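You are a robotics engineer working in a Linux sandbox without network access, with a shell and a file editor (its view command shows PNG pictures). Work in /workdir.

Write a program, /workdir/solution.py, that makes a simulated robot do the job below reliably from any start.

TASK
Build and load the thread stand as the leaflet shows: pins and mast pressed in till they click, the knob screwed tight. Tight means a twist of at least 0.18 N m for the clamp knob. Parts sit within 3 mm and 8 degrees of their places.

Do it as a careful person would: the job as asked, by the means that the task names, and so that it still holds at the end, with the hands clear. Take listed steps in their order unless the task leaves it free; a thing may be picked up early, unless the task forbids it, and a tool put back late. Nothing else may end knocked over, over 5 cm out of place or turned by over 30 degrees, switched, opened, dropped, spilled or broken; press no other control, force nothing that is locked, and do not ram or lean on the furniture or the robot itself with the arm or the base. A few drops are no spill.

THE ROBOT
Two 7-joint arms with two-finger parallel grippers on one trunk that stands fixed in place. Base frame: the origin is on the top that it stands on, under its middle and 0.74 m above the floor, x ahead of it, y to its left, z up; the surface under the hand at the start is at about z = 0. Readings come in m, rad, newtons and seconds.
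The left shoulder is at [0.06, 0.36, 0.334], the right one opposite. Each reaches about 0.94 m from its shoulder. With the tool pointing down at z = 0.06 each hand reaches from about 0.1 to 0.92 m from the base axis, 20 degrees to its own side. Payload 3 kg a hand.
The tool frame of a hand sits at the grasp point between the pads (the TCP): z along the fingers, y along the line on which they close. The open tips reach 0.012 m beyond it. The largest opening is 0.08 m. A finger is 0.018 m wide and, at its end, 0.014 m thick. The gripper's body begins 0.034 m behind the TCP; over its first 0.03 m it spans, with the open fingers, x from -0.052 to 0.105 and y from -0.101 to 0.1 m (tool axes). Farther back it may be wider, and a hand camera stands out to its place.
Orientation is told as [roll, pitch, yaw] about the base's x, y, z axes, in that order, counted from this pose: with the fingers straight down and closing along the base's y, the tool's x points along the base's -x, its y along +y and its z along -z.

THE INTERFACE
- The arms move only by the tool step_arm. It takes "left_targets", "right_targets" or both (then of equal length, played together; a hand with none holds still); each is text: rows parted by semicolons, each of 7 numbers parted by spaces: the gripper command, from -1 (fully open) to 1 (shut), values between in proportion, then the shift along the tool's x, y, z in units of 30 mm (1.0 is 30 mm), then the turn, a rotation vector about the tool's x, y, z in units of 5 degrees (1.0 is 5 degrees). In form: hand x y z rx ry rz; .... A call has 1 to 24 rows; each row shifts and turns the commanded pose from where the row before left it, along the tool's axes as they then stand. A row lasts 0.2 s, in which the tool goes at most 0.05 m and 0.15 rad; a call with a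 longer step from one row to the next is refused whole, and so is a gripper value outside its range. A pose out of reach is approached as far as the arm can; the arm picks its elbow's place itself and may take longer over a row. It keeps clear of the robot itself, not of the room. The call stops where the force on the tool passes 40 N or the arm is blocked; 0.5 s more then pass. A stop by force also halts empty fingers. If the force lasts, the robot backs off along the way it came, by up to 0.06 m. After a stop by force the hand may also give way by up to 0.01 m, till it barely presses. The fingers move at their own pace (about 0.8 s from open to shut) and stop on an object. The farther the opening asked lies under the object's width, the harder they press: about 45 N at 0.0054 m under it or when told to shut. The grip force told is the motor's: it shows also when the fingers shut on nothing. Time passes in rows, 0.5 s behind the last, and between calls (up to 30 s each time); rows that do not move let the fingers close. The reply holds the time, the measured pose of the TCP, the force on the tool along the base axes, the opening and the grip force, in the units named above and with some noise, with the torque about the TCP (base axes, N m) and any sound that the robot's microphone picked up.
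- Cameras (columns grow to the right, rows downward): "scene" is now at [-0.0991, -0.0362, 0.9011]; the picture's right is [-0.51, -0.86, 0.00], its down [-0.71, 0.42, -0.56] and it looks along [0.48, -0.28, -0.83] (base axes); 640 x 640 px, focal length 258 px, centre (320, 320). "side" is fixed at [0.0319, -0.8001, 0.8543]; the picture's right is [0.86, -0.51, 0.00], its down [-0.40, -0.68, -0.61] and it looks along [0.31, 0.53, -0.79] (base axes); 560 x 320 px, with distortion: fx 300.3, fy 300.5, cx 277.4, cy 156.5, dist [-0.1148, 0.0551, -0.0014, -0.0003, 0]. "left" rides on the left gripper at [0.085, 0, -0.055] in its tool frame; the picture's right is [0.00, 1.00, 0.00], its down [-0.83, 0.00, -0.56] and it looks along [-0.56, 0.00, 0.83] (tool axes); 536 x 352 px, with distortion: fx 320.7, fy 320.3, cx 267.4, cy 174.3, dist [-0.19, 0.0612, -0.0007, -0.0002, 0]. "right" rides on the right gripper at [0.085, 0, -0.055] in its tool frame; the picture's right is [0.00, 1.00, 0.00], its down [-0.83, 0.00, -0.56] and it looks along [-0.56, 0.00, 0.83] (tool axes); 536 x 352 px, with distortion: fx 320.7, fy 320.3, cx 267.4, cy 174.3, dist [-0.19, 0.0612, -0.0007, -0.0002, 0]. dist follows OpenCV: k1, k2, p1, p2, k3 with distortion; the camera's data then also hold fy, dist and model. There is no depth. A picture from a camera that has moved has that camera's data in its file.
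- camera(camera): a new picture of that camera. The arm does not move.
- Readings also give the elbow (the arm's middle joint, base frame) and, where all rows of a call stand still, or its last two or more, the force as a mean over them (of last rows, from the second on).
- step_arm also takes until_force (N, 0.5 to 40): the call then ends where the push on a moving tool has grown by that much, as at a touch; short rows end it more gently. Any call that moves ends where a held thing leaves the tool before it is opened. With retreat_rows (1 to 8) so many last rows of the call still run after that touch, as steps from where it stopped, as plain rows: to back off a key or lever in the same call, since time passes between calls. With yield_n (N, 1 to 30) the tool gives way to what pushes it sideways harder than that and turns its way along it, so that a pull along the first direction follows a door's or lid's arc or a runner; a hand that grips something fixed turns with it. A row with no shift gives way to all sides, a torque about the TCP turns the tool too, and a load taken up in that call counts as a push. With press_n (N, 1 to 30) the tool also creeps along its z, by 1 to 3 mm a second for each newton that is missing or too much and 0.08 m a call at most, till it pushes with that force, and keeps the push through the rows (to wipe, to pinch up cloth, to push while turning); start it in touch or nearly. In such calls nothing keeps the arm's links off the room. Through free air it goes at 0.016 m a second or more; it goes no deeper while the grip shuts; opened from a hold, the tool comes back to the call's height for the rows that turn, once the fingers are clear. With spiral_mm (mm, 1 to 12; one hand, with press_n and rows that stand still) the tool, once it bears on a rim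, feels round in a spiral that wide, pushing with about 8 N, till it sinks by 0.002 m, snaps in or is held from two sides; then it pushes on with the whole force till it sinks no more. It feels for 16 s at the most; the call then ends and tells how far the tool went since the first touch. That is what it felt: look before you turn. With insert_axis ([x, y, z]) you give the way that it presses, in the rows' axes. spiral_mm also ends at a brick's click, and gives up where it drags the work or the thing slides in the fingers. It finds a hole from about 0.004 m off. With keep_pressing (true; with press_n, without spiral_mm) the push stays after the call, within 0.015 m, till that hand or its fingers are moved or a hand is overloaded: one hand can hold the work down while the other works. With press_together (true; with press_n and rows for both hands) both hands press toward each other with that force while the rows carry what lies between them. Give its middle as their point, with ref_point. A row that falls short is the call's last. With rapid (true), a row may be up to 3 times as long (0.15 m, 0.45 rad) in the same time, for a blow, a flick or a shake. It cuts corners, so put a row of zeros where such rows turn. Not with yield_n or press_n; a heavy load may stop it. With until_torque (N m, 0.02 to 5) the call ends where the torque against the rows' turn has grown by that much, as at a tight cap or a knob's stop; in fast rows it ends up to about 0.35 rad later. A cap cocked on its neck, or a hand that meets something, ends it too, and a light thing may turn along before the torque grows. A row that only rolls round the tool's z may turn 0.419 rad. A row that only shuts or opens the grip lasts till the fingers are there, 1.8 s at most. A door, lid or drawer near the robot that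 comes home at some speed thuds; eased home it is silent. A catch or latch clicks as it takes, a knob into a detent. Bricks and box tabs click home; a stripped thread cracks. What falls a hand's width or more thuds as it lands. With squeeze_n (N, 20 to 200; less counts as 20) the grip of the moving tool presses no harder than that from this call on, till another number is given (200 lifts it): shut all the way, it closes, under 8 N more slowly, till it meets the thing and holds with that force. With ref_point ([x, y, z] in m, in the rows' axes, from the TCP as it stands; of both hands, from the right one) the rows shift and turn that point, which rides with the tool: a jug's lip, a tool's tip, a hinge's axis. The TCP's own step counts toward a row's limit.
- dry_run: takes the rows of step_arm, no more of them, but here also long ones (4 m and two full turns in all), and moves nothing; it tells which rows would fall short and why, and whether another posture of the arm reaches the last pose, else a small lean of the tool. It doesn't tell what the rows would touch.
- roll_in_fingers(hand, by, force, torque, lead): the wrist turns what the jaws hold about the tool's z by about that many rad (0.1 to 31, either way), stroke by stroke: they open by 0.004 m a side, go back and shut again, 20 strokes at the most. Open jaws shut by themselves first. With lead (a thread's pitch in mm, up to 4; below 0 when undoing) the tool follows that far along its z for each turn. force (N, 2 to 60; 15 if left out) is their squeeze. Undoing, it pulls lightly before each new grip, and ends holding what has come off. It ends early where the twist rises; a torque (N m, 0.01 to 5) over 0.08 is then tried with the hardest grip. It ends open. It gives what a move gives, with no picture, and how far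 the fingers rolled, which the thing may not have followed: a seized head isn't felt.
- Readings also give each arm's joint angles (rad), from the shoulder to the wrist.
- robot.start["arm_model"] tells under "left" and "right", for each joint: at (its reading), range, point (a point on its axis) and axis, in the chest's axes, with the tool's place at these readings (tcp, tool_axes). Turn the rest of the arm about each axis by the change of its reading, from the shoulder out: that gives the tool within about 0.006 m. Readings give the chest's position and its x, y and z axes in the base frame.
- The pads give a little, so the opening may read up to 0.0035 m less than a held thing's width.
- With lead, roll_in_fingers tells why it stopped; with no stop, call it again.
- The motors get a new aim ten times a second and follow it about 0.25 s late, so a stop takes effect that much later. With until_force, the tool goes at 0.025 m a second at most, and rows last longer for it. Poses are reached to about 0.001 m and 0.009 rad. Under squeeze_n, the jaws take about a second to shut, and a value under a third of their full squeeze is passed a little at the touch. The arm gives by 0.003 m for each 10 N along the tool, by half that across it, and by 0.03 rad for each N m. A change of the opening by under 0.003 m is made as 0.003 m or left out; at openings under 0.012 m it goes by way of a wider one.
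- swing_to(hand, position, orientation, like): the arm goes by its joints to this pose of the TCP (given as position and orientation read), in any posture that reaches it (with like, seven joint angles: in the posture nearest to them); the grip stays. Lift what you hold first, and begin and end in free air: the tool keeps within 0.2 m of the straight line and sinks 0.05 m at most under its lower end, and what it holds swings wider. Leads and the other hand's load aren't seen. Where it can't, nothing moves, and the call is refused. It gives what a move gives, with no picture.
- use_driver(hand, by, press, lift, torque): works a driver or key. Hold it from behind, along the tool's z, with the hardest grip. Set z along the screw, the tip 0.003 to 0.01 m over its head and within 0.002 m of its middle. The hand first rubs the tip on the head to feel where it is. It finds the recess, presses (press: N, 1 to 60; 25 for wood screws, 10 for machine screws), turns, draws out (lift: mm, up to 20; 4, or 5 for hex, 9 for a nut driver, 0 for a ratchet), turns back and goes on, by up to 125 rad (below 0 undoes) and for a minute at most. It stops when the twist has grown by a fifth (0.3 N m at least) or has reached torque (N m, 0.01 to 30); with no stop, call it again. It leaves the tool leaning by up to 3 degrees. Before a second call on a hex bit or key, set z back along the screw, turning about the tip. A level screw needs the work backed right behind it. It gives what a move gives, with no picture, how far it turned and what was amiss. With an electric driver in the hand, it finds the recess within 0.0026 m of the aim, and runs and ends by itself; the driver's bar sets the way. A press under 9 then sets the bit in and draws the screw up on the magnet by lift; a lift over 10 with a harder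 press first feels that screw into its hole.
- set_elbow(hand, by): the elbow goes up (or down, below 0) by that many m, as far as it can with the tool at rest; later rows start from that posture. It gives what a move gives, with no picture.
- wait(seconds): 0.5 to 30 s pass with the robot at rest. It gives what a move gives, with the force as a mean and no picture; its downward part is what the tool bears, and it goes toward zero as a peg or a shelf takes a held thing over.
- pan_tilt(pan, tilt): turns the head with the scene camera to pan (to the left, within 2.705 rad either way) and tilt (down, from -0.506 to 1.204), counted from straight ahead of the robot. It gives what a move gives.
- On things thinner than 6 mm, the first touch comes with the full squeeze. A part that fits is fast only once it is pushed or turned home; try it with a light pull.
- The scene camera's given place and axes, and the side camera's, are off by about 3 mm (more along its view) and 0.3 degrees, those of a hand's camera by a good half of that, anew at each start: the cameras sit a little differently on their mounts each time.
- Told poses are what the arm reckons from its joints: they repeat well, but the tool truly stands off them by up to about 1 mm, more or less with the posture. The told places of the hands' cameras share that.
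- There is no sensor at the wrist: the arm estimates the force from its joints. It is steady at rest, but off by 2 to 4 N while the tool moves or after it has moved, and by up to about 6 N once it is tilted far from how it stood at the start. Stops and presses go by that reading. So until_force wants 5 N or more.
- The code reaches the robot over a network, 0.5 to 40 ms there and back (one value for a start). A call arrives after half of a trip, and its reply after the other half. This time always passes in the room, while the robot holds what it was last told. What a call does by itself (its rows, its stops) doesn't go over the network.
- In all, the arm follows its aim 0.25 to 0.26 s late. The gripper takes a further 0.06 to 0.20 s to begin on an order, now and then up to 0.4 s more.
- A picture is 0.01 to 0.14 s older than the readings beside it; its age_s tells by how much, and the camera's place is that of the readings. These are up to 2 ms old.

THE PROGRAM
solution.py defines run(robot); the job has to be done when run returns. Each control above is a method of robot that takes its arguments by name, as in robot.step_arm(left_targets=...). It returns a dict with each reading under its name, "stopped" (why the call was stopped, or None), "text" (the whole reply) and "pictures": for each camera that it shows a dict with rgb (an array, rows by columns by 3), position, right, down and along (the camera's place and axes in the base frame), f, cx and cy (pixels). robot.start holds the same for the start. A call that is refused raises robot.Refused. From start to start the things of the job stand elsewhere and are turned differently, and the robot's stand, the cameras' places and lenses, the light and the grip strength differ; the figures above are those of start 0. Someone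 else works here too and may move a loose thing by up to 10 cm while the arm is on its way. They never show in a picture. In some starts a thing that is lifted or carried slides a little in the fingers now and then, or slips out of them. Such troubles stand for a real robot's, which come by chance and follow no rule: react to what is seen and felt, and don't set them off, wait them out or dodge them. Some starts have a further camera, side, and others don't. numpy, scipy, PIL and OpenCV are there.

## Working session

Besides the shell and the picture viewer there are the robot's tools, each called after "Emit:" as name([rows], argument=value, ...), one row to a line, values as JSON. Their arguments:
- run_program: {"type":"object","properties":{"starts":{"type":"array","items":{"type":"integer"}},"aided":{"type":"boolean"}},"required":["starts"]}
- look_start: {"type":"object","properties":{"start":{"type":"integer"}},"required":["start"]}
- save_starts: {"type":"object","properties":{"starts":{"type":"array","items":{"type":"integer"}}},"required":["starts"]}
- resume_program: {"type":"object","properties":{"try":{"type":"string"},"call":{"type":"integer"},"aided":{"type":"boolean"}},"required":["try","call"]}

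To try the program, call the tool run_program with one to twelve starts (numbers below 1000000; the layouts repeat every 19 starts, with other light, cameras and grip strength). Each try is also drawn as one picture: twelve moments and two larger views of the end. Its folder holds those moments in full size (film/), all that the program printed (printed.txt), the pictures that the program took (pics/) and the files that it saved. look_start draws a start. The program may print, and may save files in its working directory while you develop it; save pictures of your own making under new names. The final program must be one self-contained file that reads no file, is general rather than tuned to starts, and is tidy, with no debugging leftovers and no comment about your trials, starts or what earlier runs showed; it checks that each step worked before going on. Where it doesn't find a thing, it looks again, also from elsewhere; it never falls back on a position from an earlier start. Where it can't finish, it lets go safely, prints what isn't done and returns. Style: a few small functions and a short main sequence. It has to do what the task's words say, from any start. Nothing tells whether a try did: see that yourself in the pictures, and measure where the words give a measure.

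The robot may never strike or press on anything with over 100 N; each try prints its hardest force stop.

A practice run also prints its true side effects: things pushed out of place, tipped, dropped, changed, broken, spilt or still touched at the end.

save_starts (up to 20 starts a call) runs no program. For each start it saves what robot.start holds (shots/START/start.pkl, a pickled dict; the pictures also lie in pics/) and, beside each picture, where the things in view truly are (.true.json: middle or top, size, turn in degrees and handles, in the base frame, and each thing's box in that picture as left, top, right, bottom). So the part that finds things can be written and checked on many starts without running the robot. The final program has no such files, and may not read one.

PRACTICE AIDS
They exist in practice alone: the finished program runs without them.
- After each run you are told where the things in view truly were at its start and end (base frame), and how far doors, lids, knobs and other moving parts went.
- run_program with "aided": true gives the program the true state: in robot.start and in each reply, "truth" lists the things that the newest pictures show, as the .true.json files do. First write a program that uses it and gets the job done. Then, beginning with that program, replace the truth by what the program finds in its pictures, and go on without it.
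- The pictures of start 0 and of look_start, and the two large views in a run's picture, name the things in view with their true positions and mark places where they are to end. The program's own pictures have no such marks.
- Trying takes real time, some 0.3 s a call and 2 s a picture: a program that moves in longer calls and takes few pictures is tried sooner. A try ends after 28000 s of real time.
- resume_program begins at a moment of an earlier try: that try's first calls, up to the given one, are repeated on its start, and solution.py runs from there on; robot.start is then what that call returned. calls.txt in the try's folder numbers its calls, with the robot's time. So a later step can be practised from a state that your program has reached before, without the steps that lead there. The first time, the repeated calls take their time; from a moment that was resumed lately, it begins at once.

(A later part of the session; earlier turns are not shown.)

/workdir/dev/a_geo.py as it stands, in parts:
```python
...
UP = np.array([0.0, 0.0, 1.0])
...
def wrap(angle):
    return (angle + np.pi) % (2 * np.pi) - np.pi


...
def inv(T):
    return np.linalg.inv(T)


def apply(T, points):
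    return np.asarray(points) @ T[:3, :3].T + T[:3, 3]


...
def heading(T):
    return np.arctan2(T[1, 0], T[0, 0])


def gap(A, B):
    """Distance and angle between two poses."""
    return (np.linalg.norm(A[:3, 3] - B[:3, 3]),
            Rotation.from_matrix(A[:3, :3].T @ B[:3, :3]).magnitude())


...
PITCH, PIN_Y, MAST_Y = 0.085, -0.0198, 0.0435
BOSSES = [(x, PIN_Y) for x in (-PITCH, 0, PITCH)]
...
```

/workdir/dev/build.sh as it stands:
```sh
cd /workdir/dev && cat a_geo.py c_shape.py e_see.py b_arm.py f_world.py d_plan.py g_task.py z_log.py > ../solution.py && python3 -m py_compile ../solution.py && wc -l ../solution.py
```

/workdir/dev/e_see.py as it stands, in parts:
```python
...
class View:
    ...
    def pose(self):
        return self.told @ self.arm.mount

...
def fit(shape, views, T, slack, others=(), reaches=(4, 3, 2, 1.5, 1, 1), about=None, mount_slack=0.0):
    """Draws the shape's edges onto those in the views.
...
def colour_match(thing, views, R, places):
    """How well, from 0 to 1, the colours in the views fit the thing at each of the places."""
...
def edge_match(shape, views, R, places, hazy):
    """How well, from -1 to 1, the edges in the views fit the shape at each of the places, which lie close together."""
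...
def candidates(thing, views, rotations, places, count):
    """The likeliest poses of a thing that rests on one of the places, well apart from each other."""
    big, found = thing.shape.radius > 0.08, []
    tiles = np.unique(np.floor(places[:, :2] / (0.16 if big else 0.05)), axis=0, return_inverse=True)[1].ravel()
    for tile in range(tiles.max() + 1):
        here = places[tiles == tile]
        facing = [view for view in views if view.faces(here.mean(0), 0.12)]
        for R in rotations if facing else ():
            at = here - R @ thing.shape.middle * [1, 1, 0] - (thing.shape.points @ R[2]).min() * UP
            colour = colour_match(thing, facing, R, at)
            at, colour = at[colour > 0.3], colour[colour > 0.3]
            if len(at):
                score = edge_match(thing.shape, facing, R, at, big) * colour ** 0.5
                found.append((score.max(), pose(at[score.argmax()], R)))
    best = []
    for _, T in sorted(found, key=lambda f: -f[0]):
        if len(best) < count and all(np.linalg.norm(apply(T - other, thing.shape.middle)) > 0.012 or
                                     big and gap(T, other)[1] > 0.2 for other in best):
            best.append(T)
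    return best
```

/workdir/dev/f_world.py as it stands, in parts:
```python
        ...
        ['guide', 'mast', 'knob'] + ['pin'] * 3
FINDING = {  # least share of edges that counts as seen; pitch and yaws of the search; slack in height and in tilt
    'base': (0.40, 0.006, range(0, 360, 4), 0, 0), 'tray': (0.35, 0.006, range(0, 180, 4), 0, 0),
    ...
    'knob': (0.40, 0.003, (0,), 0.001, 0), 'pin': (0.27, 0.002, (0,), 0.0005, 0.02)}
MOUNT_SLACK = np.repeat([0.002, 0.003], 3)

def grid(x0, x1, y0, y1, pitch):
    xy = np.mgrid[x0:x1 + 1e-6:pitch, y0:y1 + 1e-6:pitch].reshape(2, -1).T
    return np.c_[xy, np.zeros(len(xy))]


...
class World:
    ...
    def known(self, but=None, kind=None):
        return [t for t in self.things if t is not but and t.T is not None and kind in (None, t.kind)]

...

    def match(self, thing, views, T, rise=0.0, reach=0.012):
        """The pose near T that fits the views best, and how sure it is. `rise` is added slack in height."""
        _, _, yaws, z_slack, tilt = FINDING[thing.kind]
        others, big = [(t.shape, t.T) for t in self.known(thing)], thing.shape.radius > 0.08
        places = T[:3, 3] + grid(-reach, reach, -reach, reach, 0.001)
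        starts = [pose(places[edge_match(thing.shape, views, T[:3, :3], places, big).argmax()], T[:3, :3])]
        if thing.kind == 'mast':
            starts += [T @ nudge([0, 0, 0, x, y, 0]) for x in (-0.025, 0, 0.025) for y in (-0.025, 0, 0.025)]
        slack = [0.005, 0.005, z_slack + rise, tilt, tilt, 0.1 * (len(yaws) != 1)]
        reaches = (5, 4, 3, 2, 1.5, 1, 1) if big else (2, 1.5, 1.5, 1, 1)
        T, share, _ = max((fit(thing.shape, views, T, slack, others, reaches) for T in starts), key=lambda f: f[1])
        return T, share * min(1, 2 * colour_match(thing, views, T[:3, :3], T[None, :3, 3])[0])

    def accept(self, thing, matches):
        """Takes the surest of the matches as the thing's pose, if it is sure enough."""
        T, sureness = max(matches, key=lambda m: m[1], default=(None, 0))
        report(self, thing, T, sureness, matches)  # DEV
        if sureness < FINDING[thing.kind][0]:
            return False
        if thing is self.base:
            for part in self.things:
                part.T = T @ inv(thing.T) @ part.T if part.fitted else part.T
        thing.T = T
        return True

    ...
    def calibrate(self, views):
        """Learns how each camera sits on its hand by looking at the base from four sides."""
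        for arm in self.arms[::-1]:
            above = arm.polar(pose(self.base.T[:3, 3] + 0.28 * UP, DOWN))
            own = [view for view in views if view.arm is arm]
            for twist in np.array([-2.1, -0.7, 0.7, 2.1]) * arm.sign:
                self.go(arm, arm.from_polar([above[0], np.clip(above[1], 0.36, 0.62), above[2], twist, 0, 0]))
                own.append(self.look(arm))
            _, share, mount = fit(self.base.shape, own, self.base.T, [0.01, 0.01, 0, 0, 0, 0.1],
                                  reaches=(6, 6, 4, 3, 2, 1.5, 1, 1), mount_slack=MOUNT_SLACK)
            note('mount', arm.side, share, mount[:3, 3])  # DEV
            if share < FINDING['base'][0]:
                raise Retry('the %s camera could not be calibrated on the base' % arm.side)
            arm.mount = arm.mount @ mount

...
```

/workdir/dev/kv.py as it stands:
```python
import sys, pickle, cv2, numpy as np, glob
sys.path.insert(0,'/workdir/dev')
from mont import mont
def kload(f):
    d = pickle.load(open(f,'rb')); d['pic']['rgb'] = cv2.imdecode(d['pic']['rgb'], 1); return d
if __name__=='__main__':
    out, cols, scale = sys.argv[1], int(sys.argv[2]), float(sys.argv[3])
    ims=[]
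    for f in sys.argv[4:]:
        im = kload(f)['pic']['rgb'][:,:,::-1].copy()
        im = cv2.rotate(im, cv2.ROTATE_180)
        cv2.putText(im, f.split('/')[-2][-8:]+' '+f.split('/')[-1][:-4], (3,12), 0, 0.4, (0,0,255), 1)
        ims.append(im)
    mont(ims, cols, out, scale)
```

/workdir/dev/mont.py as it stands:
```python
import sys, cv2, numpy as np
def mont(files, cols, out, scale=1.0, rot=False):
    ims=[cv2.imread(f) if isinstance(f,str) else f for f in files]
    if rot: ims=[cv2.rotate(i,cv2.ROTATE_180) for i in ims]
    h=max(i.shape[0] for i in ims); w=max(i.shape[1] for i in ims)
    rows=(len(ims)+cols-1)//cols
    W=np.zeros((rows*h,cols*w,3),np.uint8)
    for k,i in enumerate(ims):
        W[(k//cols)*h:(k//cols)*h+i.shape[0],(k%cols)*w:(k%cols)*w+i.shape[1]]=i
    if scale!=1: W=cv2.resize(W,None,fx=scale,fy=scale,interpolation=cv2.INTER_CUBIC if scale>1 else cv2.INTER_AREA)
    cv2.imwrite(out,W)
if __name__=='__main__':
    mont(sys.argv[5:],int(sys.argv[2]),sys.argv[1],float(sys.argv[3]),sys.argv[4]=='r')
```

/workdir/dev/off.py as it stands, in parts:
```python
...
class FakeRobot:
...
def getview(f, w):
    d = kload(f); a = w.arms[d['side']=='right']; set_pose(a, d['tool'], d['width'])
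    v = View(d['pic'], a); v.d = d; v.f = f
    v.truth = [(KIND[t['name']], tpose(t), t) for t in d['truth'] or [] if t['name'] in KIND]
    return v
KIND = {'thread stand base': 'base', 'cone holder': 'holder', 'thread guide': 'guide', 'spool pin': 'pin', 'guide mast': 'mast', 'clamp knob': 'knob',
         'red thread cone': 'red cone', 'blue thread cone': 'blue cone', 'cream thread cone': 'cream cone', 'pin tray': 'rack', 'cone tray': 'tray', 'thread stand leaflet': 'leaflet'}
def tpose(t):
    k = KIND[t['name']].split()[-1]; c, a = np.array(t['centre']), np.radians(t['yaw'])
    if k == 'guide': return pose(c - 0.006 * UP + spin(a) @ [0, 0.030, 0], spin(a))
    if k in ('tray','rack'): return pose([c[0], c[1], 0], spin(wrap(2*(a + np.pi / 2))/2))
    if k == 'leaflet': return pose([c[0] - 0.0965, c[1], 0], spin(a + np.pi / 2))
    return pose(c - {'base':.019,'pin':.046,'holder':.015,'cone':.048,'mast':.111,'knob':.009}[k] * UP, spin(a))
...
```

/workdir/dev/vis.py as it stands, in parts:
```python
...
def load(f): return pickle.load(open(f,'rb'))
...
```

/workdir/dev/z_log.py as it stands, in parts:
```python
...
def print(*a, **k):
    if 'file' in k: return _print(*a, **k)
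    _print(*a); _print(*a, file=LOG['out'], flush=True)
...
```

```bash
cd /workdir; python3 dev/kv.py v/s1.png 3 0.9 runs/013_start100/k00[1-6].pkl runs/013_start100/k00[7-9].pkl; python3 - <<'E'
import json,glob
for n in range(19):
    out={}
    for f in glob.glob('shots/%d/pics/*.true.json'%n):
        d=json.load(open(f)); d=d if isinstance(d,list) else d.get('things',d)
        for t in d:
            out[(t['name'],tuple(round(x,2) for x in t['centre']))]=t
    g=lambda s:[(round(t['centre'][0],3),round(t['centre'][1],3),round(t['yaw'])) for (k,_),t in out.items() if s in k]
    print(n,'base',g('stand base'),'leaf',g('leaflet'),'pt',g('pin tray'),'ct',g('cone tray'),'hold',[x[:2] for x in g('holder')], 'other',[k for (k,_) in out if not any(s in k for s in ('thread','tray','pin','holder','mast','knob'))])
E
```

```text
0 base [(0.258, -0.24, -93)] leaf [(0.579, -0.26, -90)] pt [(0.325, -0.5, -90)] ct [(0.325, 0.03, -90)] hold [(0.235, -0.014), (0.387, -0.01), (0.399, -0.179)] other []
1 base [(0.317, -0.057, 144)] leaf [(0.595, -0.035, -90)] pt [(0.335, -0.307, -92)] ct [(0.337, 0.231, -93)] hold [(0.245, 0.192), (0.335, 0.187), (0.43, 0.195)] other []
2 base [(0.332, -0.049, -37)] leaf [(0.6, -0.081, -89)] pt [(0.339, -0.317, -90)] ct [(0.329, 0.231, -93)] hold [(0.237, 0.191), (0.327, 0.187), (0.417, 0.183)] other []
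3 base [(0.228, -0.142, 71)] leaf [(0.588, -0.204, -90)] pt [(0.325, -0.4, -90)] ct [(0.325, 0.13, -90)] hold [(0.235, 0.086), (0.403, 0.088), (0.41, -0.044)] other []
4 base [(0.327, -0.268, -12)] leaf [(0.595, -0.235, -90)] pt [(0.339, -0.503, -87)] ct [(0.325, 0.03, -90)] hold [(0.235, -0.014), (0.325, -0.014), (0.415, -0.014)] other []
5 base [(0.262, 0.005, -92)] leaf [(0.591, -0.055, -90)] pt [] ct [(0.325, 0.28, -90)] hold [(0.235, 0.236), (0.325, 0.236), (0.395, 0.073)] other ['yellow t-shirt']
6 base [(0.256, 0.021, 5)] leaf [(0.583, -0.056, -90)] pt [(0.325, -0.305, -92)] ct [(0.325, 0.23, -90)] hold [(0.231, 0.196), (0.308, 0.194), (0.415, 0.186)] other []
7 base [(0.251, 0.06, -102)] leaf [(0.589, 0.029, -91)] pt [(0.325, -0.2, -90)] ct [(0.325, 0.33, -90)] hold [(0.235, 0.286), (0.307, 0.297), (0.416, 0.143)] other []
8 base [(0.229, 0.004, -147)] leaf [(0.582, -0.002, -90)] pt [] ct [(0.325, 0.28, -90)] hold [(0.221, 0.249), (0.325, 0.236), (0.429, 0.103)] other ['yellow t-shirt']
9 base [(0.25, -0.172, 172)] leaf [(0.603, -0.314, -91)] pt [(0.324, -0.533, -97)] ct [] hold [(0.235, -0.014), (0.325, -0.014), (0.415, -0.014)] other ['teal towel']
10 base [(0.242, -0.043, -98)] leaf [(0.589, -0.112, -90)] pt [(0.325, -0.3, -90)] ct [] hold [(0.235, 0.186), (0.325, 0.186), (0.395, -0.001)] other ['teal towel']
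11 base [(0.25, 0.02, -96)] leaf [(0.604, 0.003, -90)] pt [(0.327, -0.269, -96)] ct [(0.325, 0.284, -89)] hold [(0.236, 0.239), (0.326, 0.24), (0.435, 0.08)] other []
12 base [(0.306, -0.031, 42)] leaf [(0.598, -0.033, -90)] pt [(0.328, -0.305, -93)] ct [(0.325, 0.23, -90)] hold [(0.235, 0.186), (0.325, 0.186), (0.407, 0.174)] other []
13 base [(0.214, 0.084, -21)] leaf [(0.595, 0.065, -90)] pt [] ct [(0.325, 0.33, -90)] hold [(0.235, 0.286), (0.325, 0.286), (0.42, 0.116)] other ['yellow t-shirt']
14 base [(0.23, -0.129, 118)] leaf [(0.591, -0.153, -87)] pt [(0.325, -0.4, -90)] ct [] hold [(0.233, 0.087), (0.323, 0.087), (0.416, 0.078)] other ['teal towel']
15 base [(0.33, 0.042, 156)] leaf [(0.595, 0.015, -90)] pt [(0.325, -0.25, -90)] ct [(0.325, 0.28, -90)] hold [(0.235, 0.236), (0.325, 0.236), (0.415, 0.236)] other []
16 base [(0.262, -0.031, 101)] leaf [(0.595, -0.035, -90)] pt [(0.338, -0.313, -90)] ct [(0.325, 0.231, -90)] hold [(0.235, 0.188), (0.34, 0.202), (0.423, -0.003)] other []
17 base [(0.282, 0.079, 40)] leaf [(0.581, 0.036, -90)] pt [(0.325, -0.2, -90)] ct [(0.325, 0.33, -90)] hold [(0.229, 0.296), (0.325, 0.286), (0.415, 0.286)] other []
18 base [(0.214, -0.006, 175)] leaf [(0.596, -0.019, -91)] pt [(0.325, -0.3, -90)] ct [] hold [(0.235, 0.186), (0.325, 0.186), (0.426, 0.059)] other []
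```

View /workdir/v/s1.png

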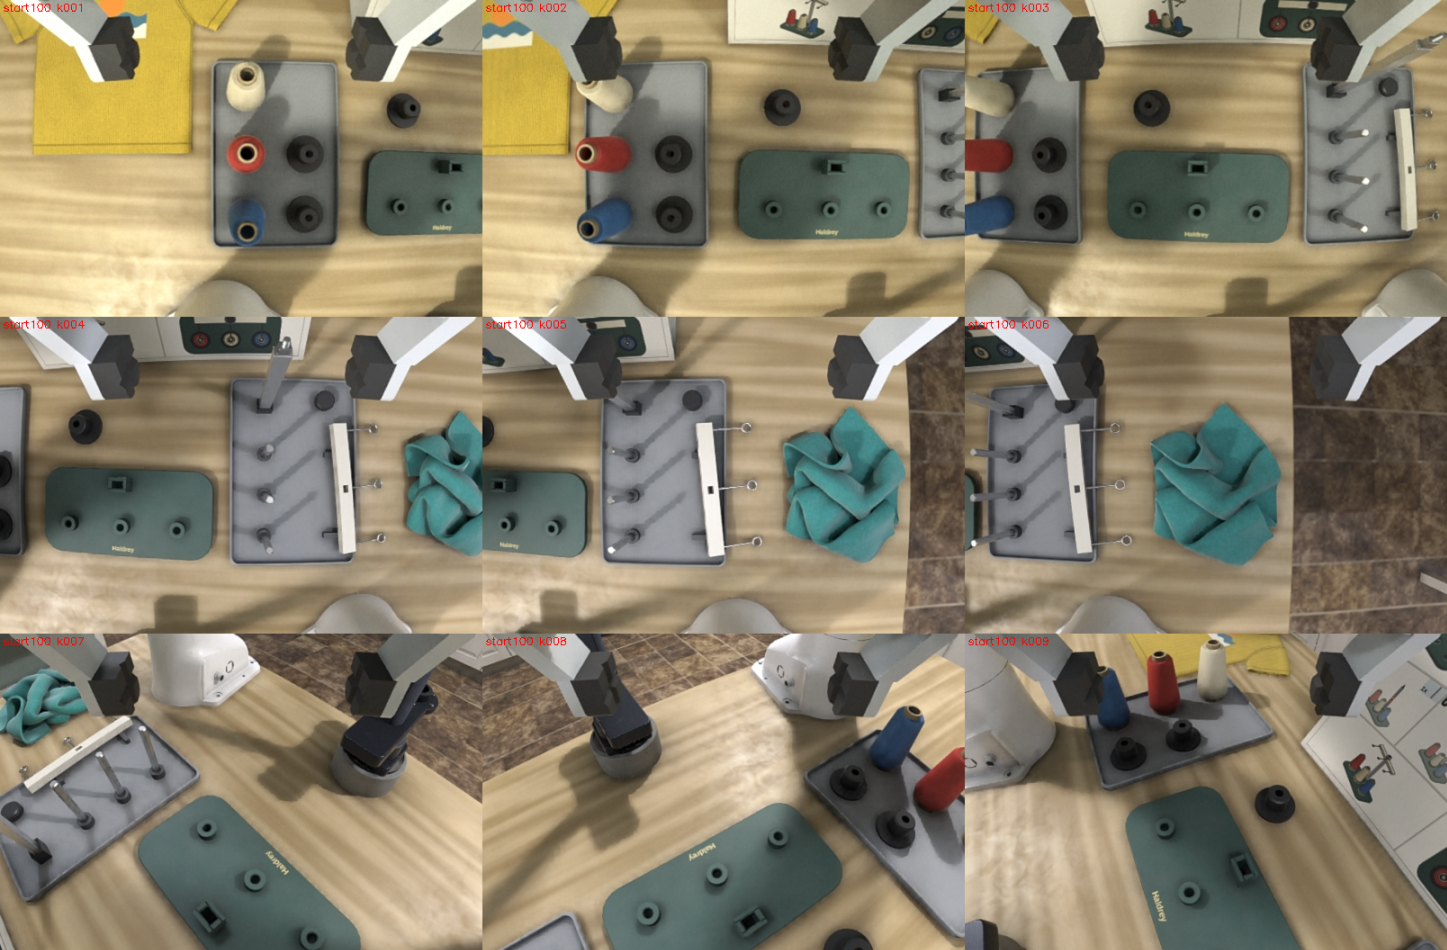

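```bash
cd /workdir; python3 - <<'E'
import re
p='dev/e_see.py'; s=open(p).read()
s=s.replace("""            at = here - R @ thing.shape.middle * [1, 1, 0] - (thing.shape.points @ R[2]).min() * UP
""","""            at = here - R @ thing.shape.middle * [1, 1, 0] - (thing.shape.points @ R[2]).min() * UP * (R[2, 2] < 0.9)
""")
open(p,'w').write(s)
p='dev/f_world.py'; s=open(p).read()
a=s.index("FINDING = {"); b=s.index("MOUNT_SLACK")
s=s[:a]+'''Finding = namedtuple('Finding', 'least pitch yaws lift tilt')
FINDING = {  # least share of edges that counts as seen; pitch and yaws of the search; slack in height and in tilt
    'base': Finding(0.36, 0.006, range(0, 360, 4), 0, 0), 'tray': Finding(0.35, 0.006, range(0, 180, 4), 0, 0),
    'leaflet': Finding(0.40, 0.006, range(-45, 46, 3), 0, 0), 'rack': Finding(0.28, 0, (), 0, 0),
    'cone': Finding(0.28, 0.003, (0,), 0, 0), 'holder': Finding(0.32, 0.003, (0,), 0, 0),
    'guide': Finding(0.42, 0.005, range(0, 360, 4), 0.01, 0.15), 'mast': Finding(0.28, 0.003, (0, 45, 90, 135), 0, 0.015),
    'knob': Finding(0.36, 0.003, (0,), 0, 0), 'pin': Finding(0.26, 0.002, (0,), 0, 0.01)}
'''+s[b:]
a=s.index("    def match("); b=s.index("    def accept(")
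s=s[:a]+'''    def match(self, thing, views, T, rise=0.0, reach=0.012):
        """The pose at T or within reach of it that fits the views best, and how sure it is. `rise` is slack in height."""
        finding, big = FINDING[thing.kind], thing.shape.radius > 0.08 and thing.kind != 'mast'
        others = [(t.shape, t.T) for t in self.known(thing)]

        def settle(start, shift, reaches):
            slack = [shift, shift, finding.lift + rise, finding.tilt, finding.tilt, 0.1 * (len(finding.yaws) != 1)]
            T, share, _ = fit(thing.shape, views, start, slack, others, reaches)
            return T, share * min(1, 2 * colour_match(thing, views, T[:3, :3], T[None, :3, 3])[0])

        places = T[:3, 3] + grid(-reach, reach, -reach, reach, 0.001)
        shifted = pose(places[edge_match(thing.shape, views, T[:3, :3], places, big).argmax()], T[:3, :3])
        there = settle(T, 0.001, (4, 3, 2, 1.5, 1, 1))
        near = settle(shifted, 0.003, (5, 4, 3, 3, 2, 2, 1.5, 1, 1) if big else (2, 1.5, 1.5, 1, 1))
        return near if near[1] > 1.1 * there[1] else there

'''+s[b:]
s=s.replace("FINDING[thing.kind][0]","FINDING[thing.kind].least").replace("FINDING['base'][0]","FINDING['base'].least")
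open(p,'w').write(s)
E
cat > dev/t_sur.py <<'E'
exec(open('/workdir/dev/off.py').read())
_MID = {'base': (0, 0, .019), 'tray': (0, 0, .006), 'rack': (0, 0, .013), 'leaflet': (.0965, 0, .133), 'holder': (0, 0, .015), 'guide': (0, -.03, .006), 'mast': (0, 0, .111), 'knob': (0, 0, .009), 'pin': (0, 0, .046), 'cone': (0, 0, .048)}
def err(thing, T, truth):
    c = apply(T, _MID[thing.kind]); tr=[np.array(t['centre']) for k,_,t in truth if k==thing.name or k=='rack' and thing.name=='tray']
    return (1e3*(c-min(tr,key=lambda p:np.linalg.norm(p-c)))).round(1).tolist() if tr else None
def survey(run, show=True):
    global report
    w = World(FakeRobot()); fs = sorted(glob.glob(run+'/k*.pkl'))[:14]
    vs = [getview(f,w) for f in fs]; truth=[t for v in vs for t in v.truth]; it=iter(vs); out=[]
    w.look=lambda arm: next(it); w.go=lambda *a: None; w.look_down=lambda pts,h: [next(it) for p in pts]
    def report(world, thing, T, sure, matches):
        if T is None: return
        rest = sorted((m[1] for m in matches if gap(m[0], T)[0] > 0.01 or gap(m[0], T)[1] > 0.5), reverse=True)[:1]
        e=err(thing,T,truth)
        out.append('%s %.2f%s%s %s'%(thing.name[:6],sure,'' if sure>=FINDING[thing.kind].least else ' NO','/%.2f'%rest[0] if rest else '', e and ','.join('%g'%x for x in e[:2 if thing.kind!='guide' else 3])))
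    t=time.time(); w.survey(calibrate=True)
    if show: print(run[-8:], '%.0fs'%(time.time()-t), ' | '.join(out), [(a.mount[:3,3]*1e3).round(1).tolist() for a in w.arms])
    return w
if __name__=='__main__':
    for run in sys.argv[1:]: survey(run)
E
python3 dev/t_sur.py runs/013_start100 runs/013_start105
```

```text
start100 104s base 0.67/0.43 0.2,-0.8 | base 0.68 -0.7,0.2 | tray 0.57/0.56 1,1.6 | tray 0.53/0.49 -1.4,-0.1 | leafle 0.23 NO/0.21 -301.7,-75.4 | rack 0.47/0.14 -0.3,0.5 | red co 0.54/0.11 -0.9,1 | blue c 0.46/0.19 -2,0.4 | cream  0.53/0.23 -0.9,0.7 | holder 0.68/0.67 -1,0.4 | holder 0.67/0.66 -0.7,0.1 | holder 0.66/0.22 -1.3,0.8 | guide 0.68/0.49 0.2,1,0.2 | mast 0.42 -0.5,0.6 | knob 0.63/0.26 -0.4,0.9 | pin 0.41/0.41 -0.5,0.1 | pin 0.41/0.40 -0.4,0.5 | pin 0.40 -0.5,0.1 [[0.6, 0.1, -0.4], [-0.2, -0.4, -0.1]]
start105 97s base 0.50/0.36 -0,-1.7 | base 0.68 0,-0.7 | tray 0.56/0.53 -0.7,0.5 | tray 0.53/0.53 0.9,0.1 | leafle 0.23 NO/0.23 -308.1,-51.2 | rack 0.40/0.17 -0.2,-0.3 | red co 0.51/0.11 -0.5,-0 | blue c 0.49/0.11 -0.9,-1 | cream  0.52/0.19 -0.7,-0.8 | holder 0.66/0.66 -0.2,-1.2 | holder 0.66/0.62 -1.2,-0.4 | holder 0.62/0.17 -0.6,-1.1 | guide 0.71/0.58 0,-0.3,-0.4 | mast 0.42 -0.3,-0.3 | knob 0.57/0.30 -0.6,0.1 | pin 0.38/0.38 -0.2,-0.7 | pin 0.38/0.34 -0.4,-0.4 | pin 0.34 -0.2,-0.5 [[0.3, 0.1, -4.0], [-0.9, 0.5, -1.4]]
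```

```bash
cd /workdir; python3 -m cProfile -o /tmp/prof dev/t_sur.py runs/013_start100 >/dev/null; python3 -c "
import pstats; pstats.Stats('/tmp/prof').sort_stats('cumtime').print_stats(24)" | cut -c1-150 | tail -30
```

```text
   Ordered by: cumulative time
   List reduced from 2313 to 24 due to restriction <24>

   ncalls  tottime  percall  cumtime  percall filename:lineno(function)
    387/1    0.018    0.000  121.695  121.695 {built-in method builtins.exec}
        1    0.001    0.001  121.695  121.695 dev/t_sur.py:1(<module>)
        1    0.000    0.000  121.216  121.216 dev/t_sur.py:6(survey)
        1    0.000    0.000  120.813  120.813 <string>:169(survey)
       18    0.005    0.000  120.300    6.683 <string>:132(locate)
       12    0.800    0.067   99.581    8.298 <string>:149(candidates)
     9068    5.687    0.001   61.444    0.007 <string>:136(edge_match)
    16105    8.268    0.001   37.157    0.002 <string>:121(colour_match)
    46501    2.123    0.000   33.226    0.001 <string>:54(edges)
   156654   13.098    0.000   28.878    0.000 <string>:59(hides)
  1700944   23.282    0.000   23.282    0.000 {method 'reduce' of 'numpy.ufunc' objects}
      104    0.002    0.000   20.608    0.198 <string>:91(match)
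      210    0.363    0.002   20.338    0.097 <string>:80(fit)
      208    0.003    0.000   20.054    0.096 <string>:96(settle)
    46501    3.317    0.000   19.933    0.000 <string>:63(agreement)
    46501    1.558    0.000   19.224    0.000 <string>:71(outline)
   236072    0.242    0.000   19.086    0.000 <string>:5(sample)
   236072   18.088    0.000   18.088    0.000 {remap}
   477774    0.239    0.000   14.942    0.000 {method 'sum' of 'numpy.ndarray' objects}
   227074   10.599    0.000   12.641    0.000 <string>:40(project)
   382182    8.467    0.000    8.516    0.000 <string>:42(apply)
     7960    1.592    0.000    5.938    0.001 <string>:68(nearest_edge)
```

```bash
cd /workdir; cat > /tmp/t.py <<'E'
exec(open('/workdir/dev/off.py').read())
for run in ['runs/011_start1']+sorted(glob.glob('runs/012_*'))+['runs/013_start105']:
    seen={}; B=None; Bs=set()
    for f in sorted(glob.glob(run+'/k*.pkl')):
        d=pickle.load(open(f,'rb'))
        for t in d['truth'] or []:
            if t['name']=='thread stand base': B=tpose(t); Bs.add(tuple(t['centre'][:2])+(t['yaw'],))
        for t in d['truth'] or []:
            if B is not None and t['name'] in KIND and KIND[t['name']].split()[-1] in ('pin','mast','knob','guide','holder','cone'):
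                p=apply(inv(B),t['centre']); k=KIND[t['name']].split()[-1]
                at=min(BOSSES+[(0,MAST_Y)],key=lambda a:np.hypot(*(p[:2]-a)))
                if k=='guide': at=(0,MAST_Y-.03)
                if np.hypot(*(p[:2]-at))<.006 and (k not in('pin','mast') or abs(p[2]-{'pin':.058,'mast':.123}[k])<.002): seen[(k,at[0])]=(np.r_[(p[:2]-at),p[2]]*1e3).round(1).tolist(), t['size'] if k=='mast' else '', round(np.degrees(wrap(np.radians(t['yaw'])-heading(B))),1) if k in('mast','guide') else ''
    print(run[-8:],Bs); print('   ',' '.join('%s%s%s%s'%(k[0][:2],v[0],v[1],v[2]) for k,v in seen.items() if k[0] in('pin','mast','guide','knob')))
E
python3 /tmp/t.py
```

```text
1_start1 {(0.316, -0.058, 144.0), (0.317, -0.057, 144.0)}
    pi[-0.5, -0.3, 58.0] pi[-0.3, -0.2, 58.0] pi[0.5, -0.9, 59.0] ma[-0.3, -0.5, 123.0][0.016, 0.01, 0.222]-180.0 kn[-0.3, -0.5, 238.0]
start100 {(0.262, 0.005, -92.0)}
    pi[0.6, -0.2, 58.0] pi[-0.3, 0.7, 58.0] ma[0.5, -0.5, 123.0][0.016, 0.01, 0.222]0.0 kn[0.5, -0.5, 239.0]
start101 {(0.256, 0.021, 5.0), (0.256, 0.02, 5.0)}
    pi[-0.0, 0.1, 58.0] pi[-0.8, -1.2, 58.0] pi[-0.5, -1.6, 58.0] ma[-0.2, -0.3, 123.0][0.016, 0.01, 0.222]0.0 kn[-0.2, -0.3, 239.0]
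start102 {(0.251, 0.06, -102.0)}
    pi[0.0, 0.4, 58.0] pi[-0.8, -1.2, 59.0] ma[0.1, -0.5, 123.0][0.016, 0.01, 0.222]0.0 gu[0.2, -0.2, 218.0]0.0 kn[0.1, -0.5, 239.0]
start103 {(0.229, 0.004, -147.0)}
    pi[-0.5, 0.2, 58.0] ma[-0.5, -0.2, 123.0][0.016, 0.01, 0.222]0.0 kn[-0.5, -0.2, 239.0]
start104 {(0.25, -0.172, 172.0)}
    pi[-0.3, 0.6, 58.0] pi[-0.5, 0.4, 59.0] ma[-0.0, -0.1, 123.0][0.016, 0.01, 0.222]0.0
start105 {(0.242, -0.043, -98.0)}
    pi[-0.0, -0.2, 58.0] pi[-0.2, -0.4, 58.0] pi[-0.3, -0.6, 58.0] ma[-0.0, -0.1, 123.0][0.016, 0.01, 0.222]0.0 kn[-0.0, -0.1, 239.0]
start105 {(0.242, -0.043, -98.0)}
    pi[-0.2, 0.8, 58.0] pi[-0.3, 0.6, 58.0] pi[-0.5, 0.4, 58.0] ma[-0.0, -0.1, 123.0][0.016, 0.01, 0.222]0.0 gu[0.2, -0.3, 218.0]1.0 kn[-0.0, -0.1, 233.0]
```

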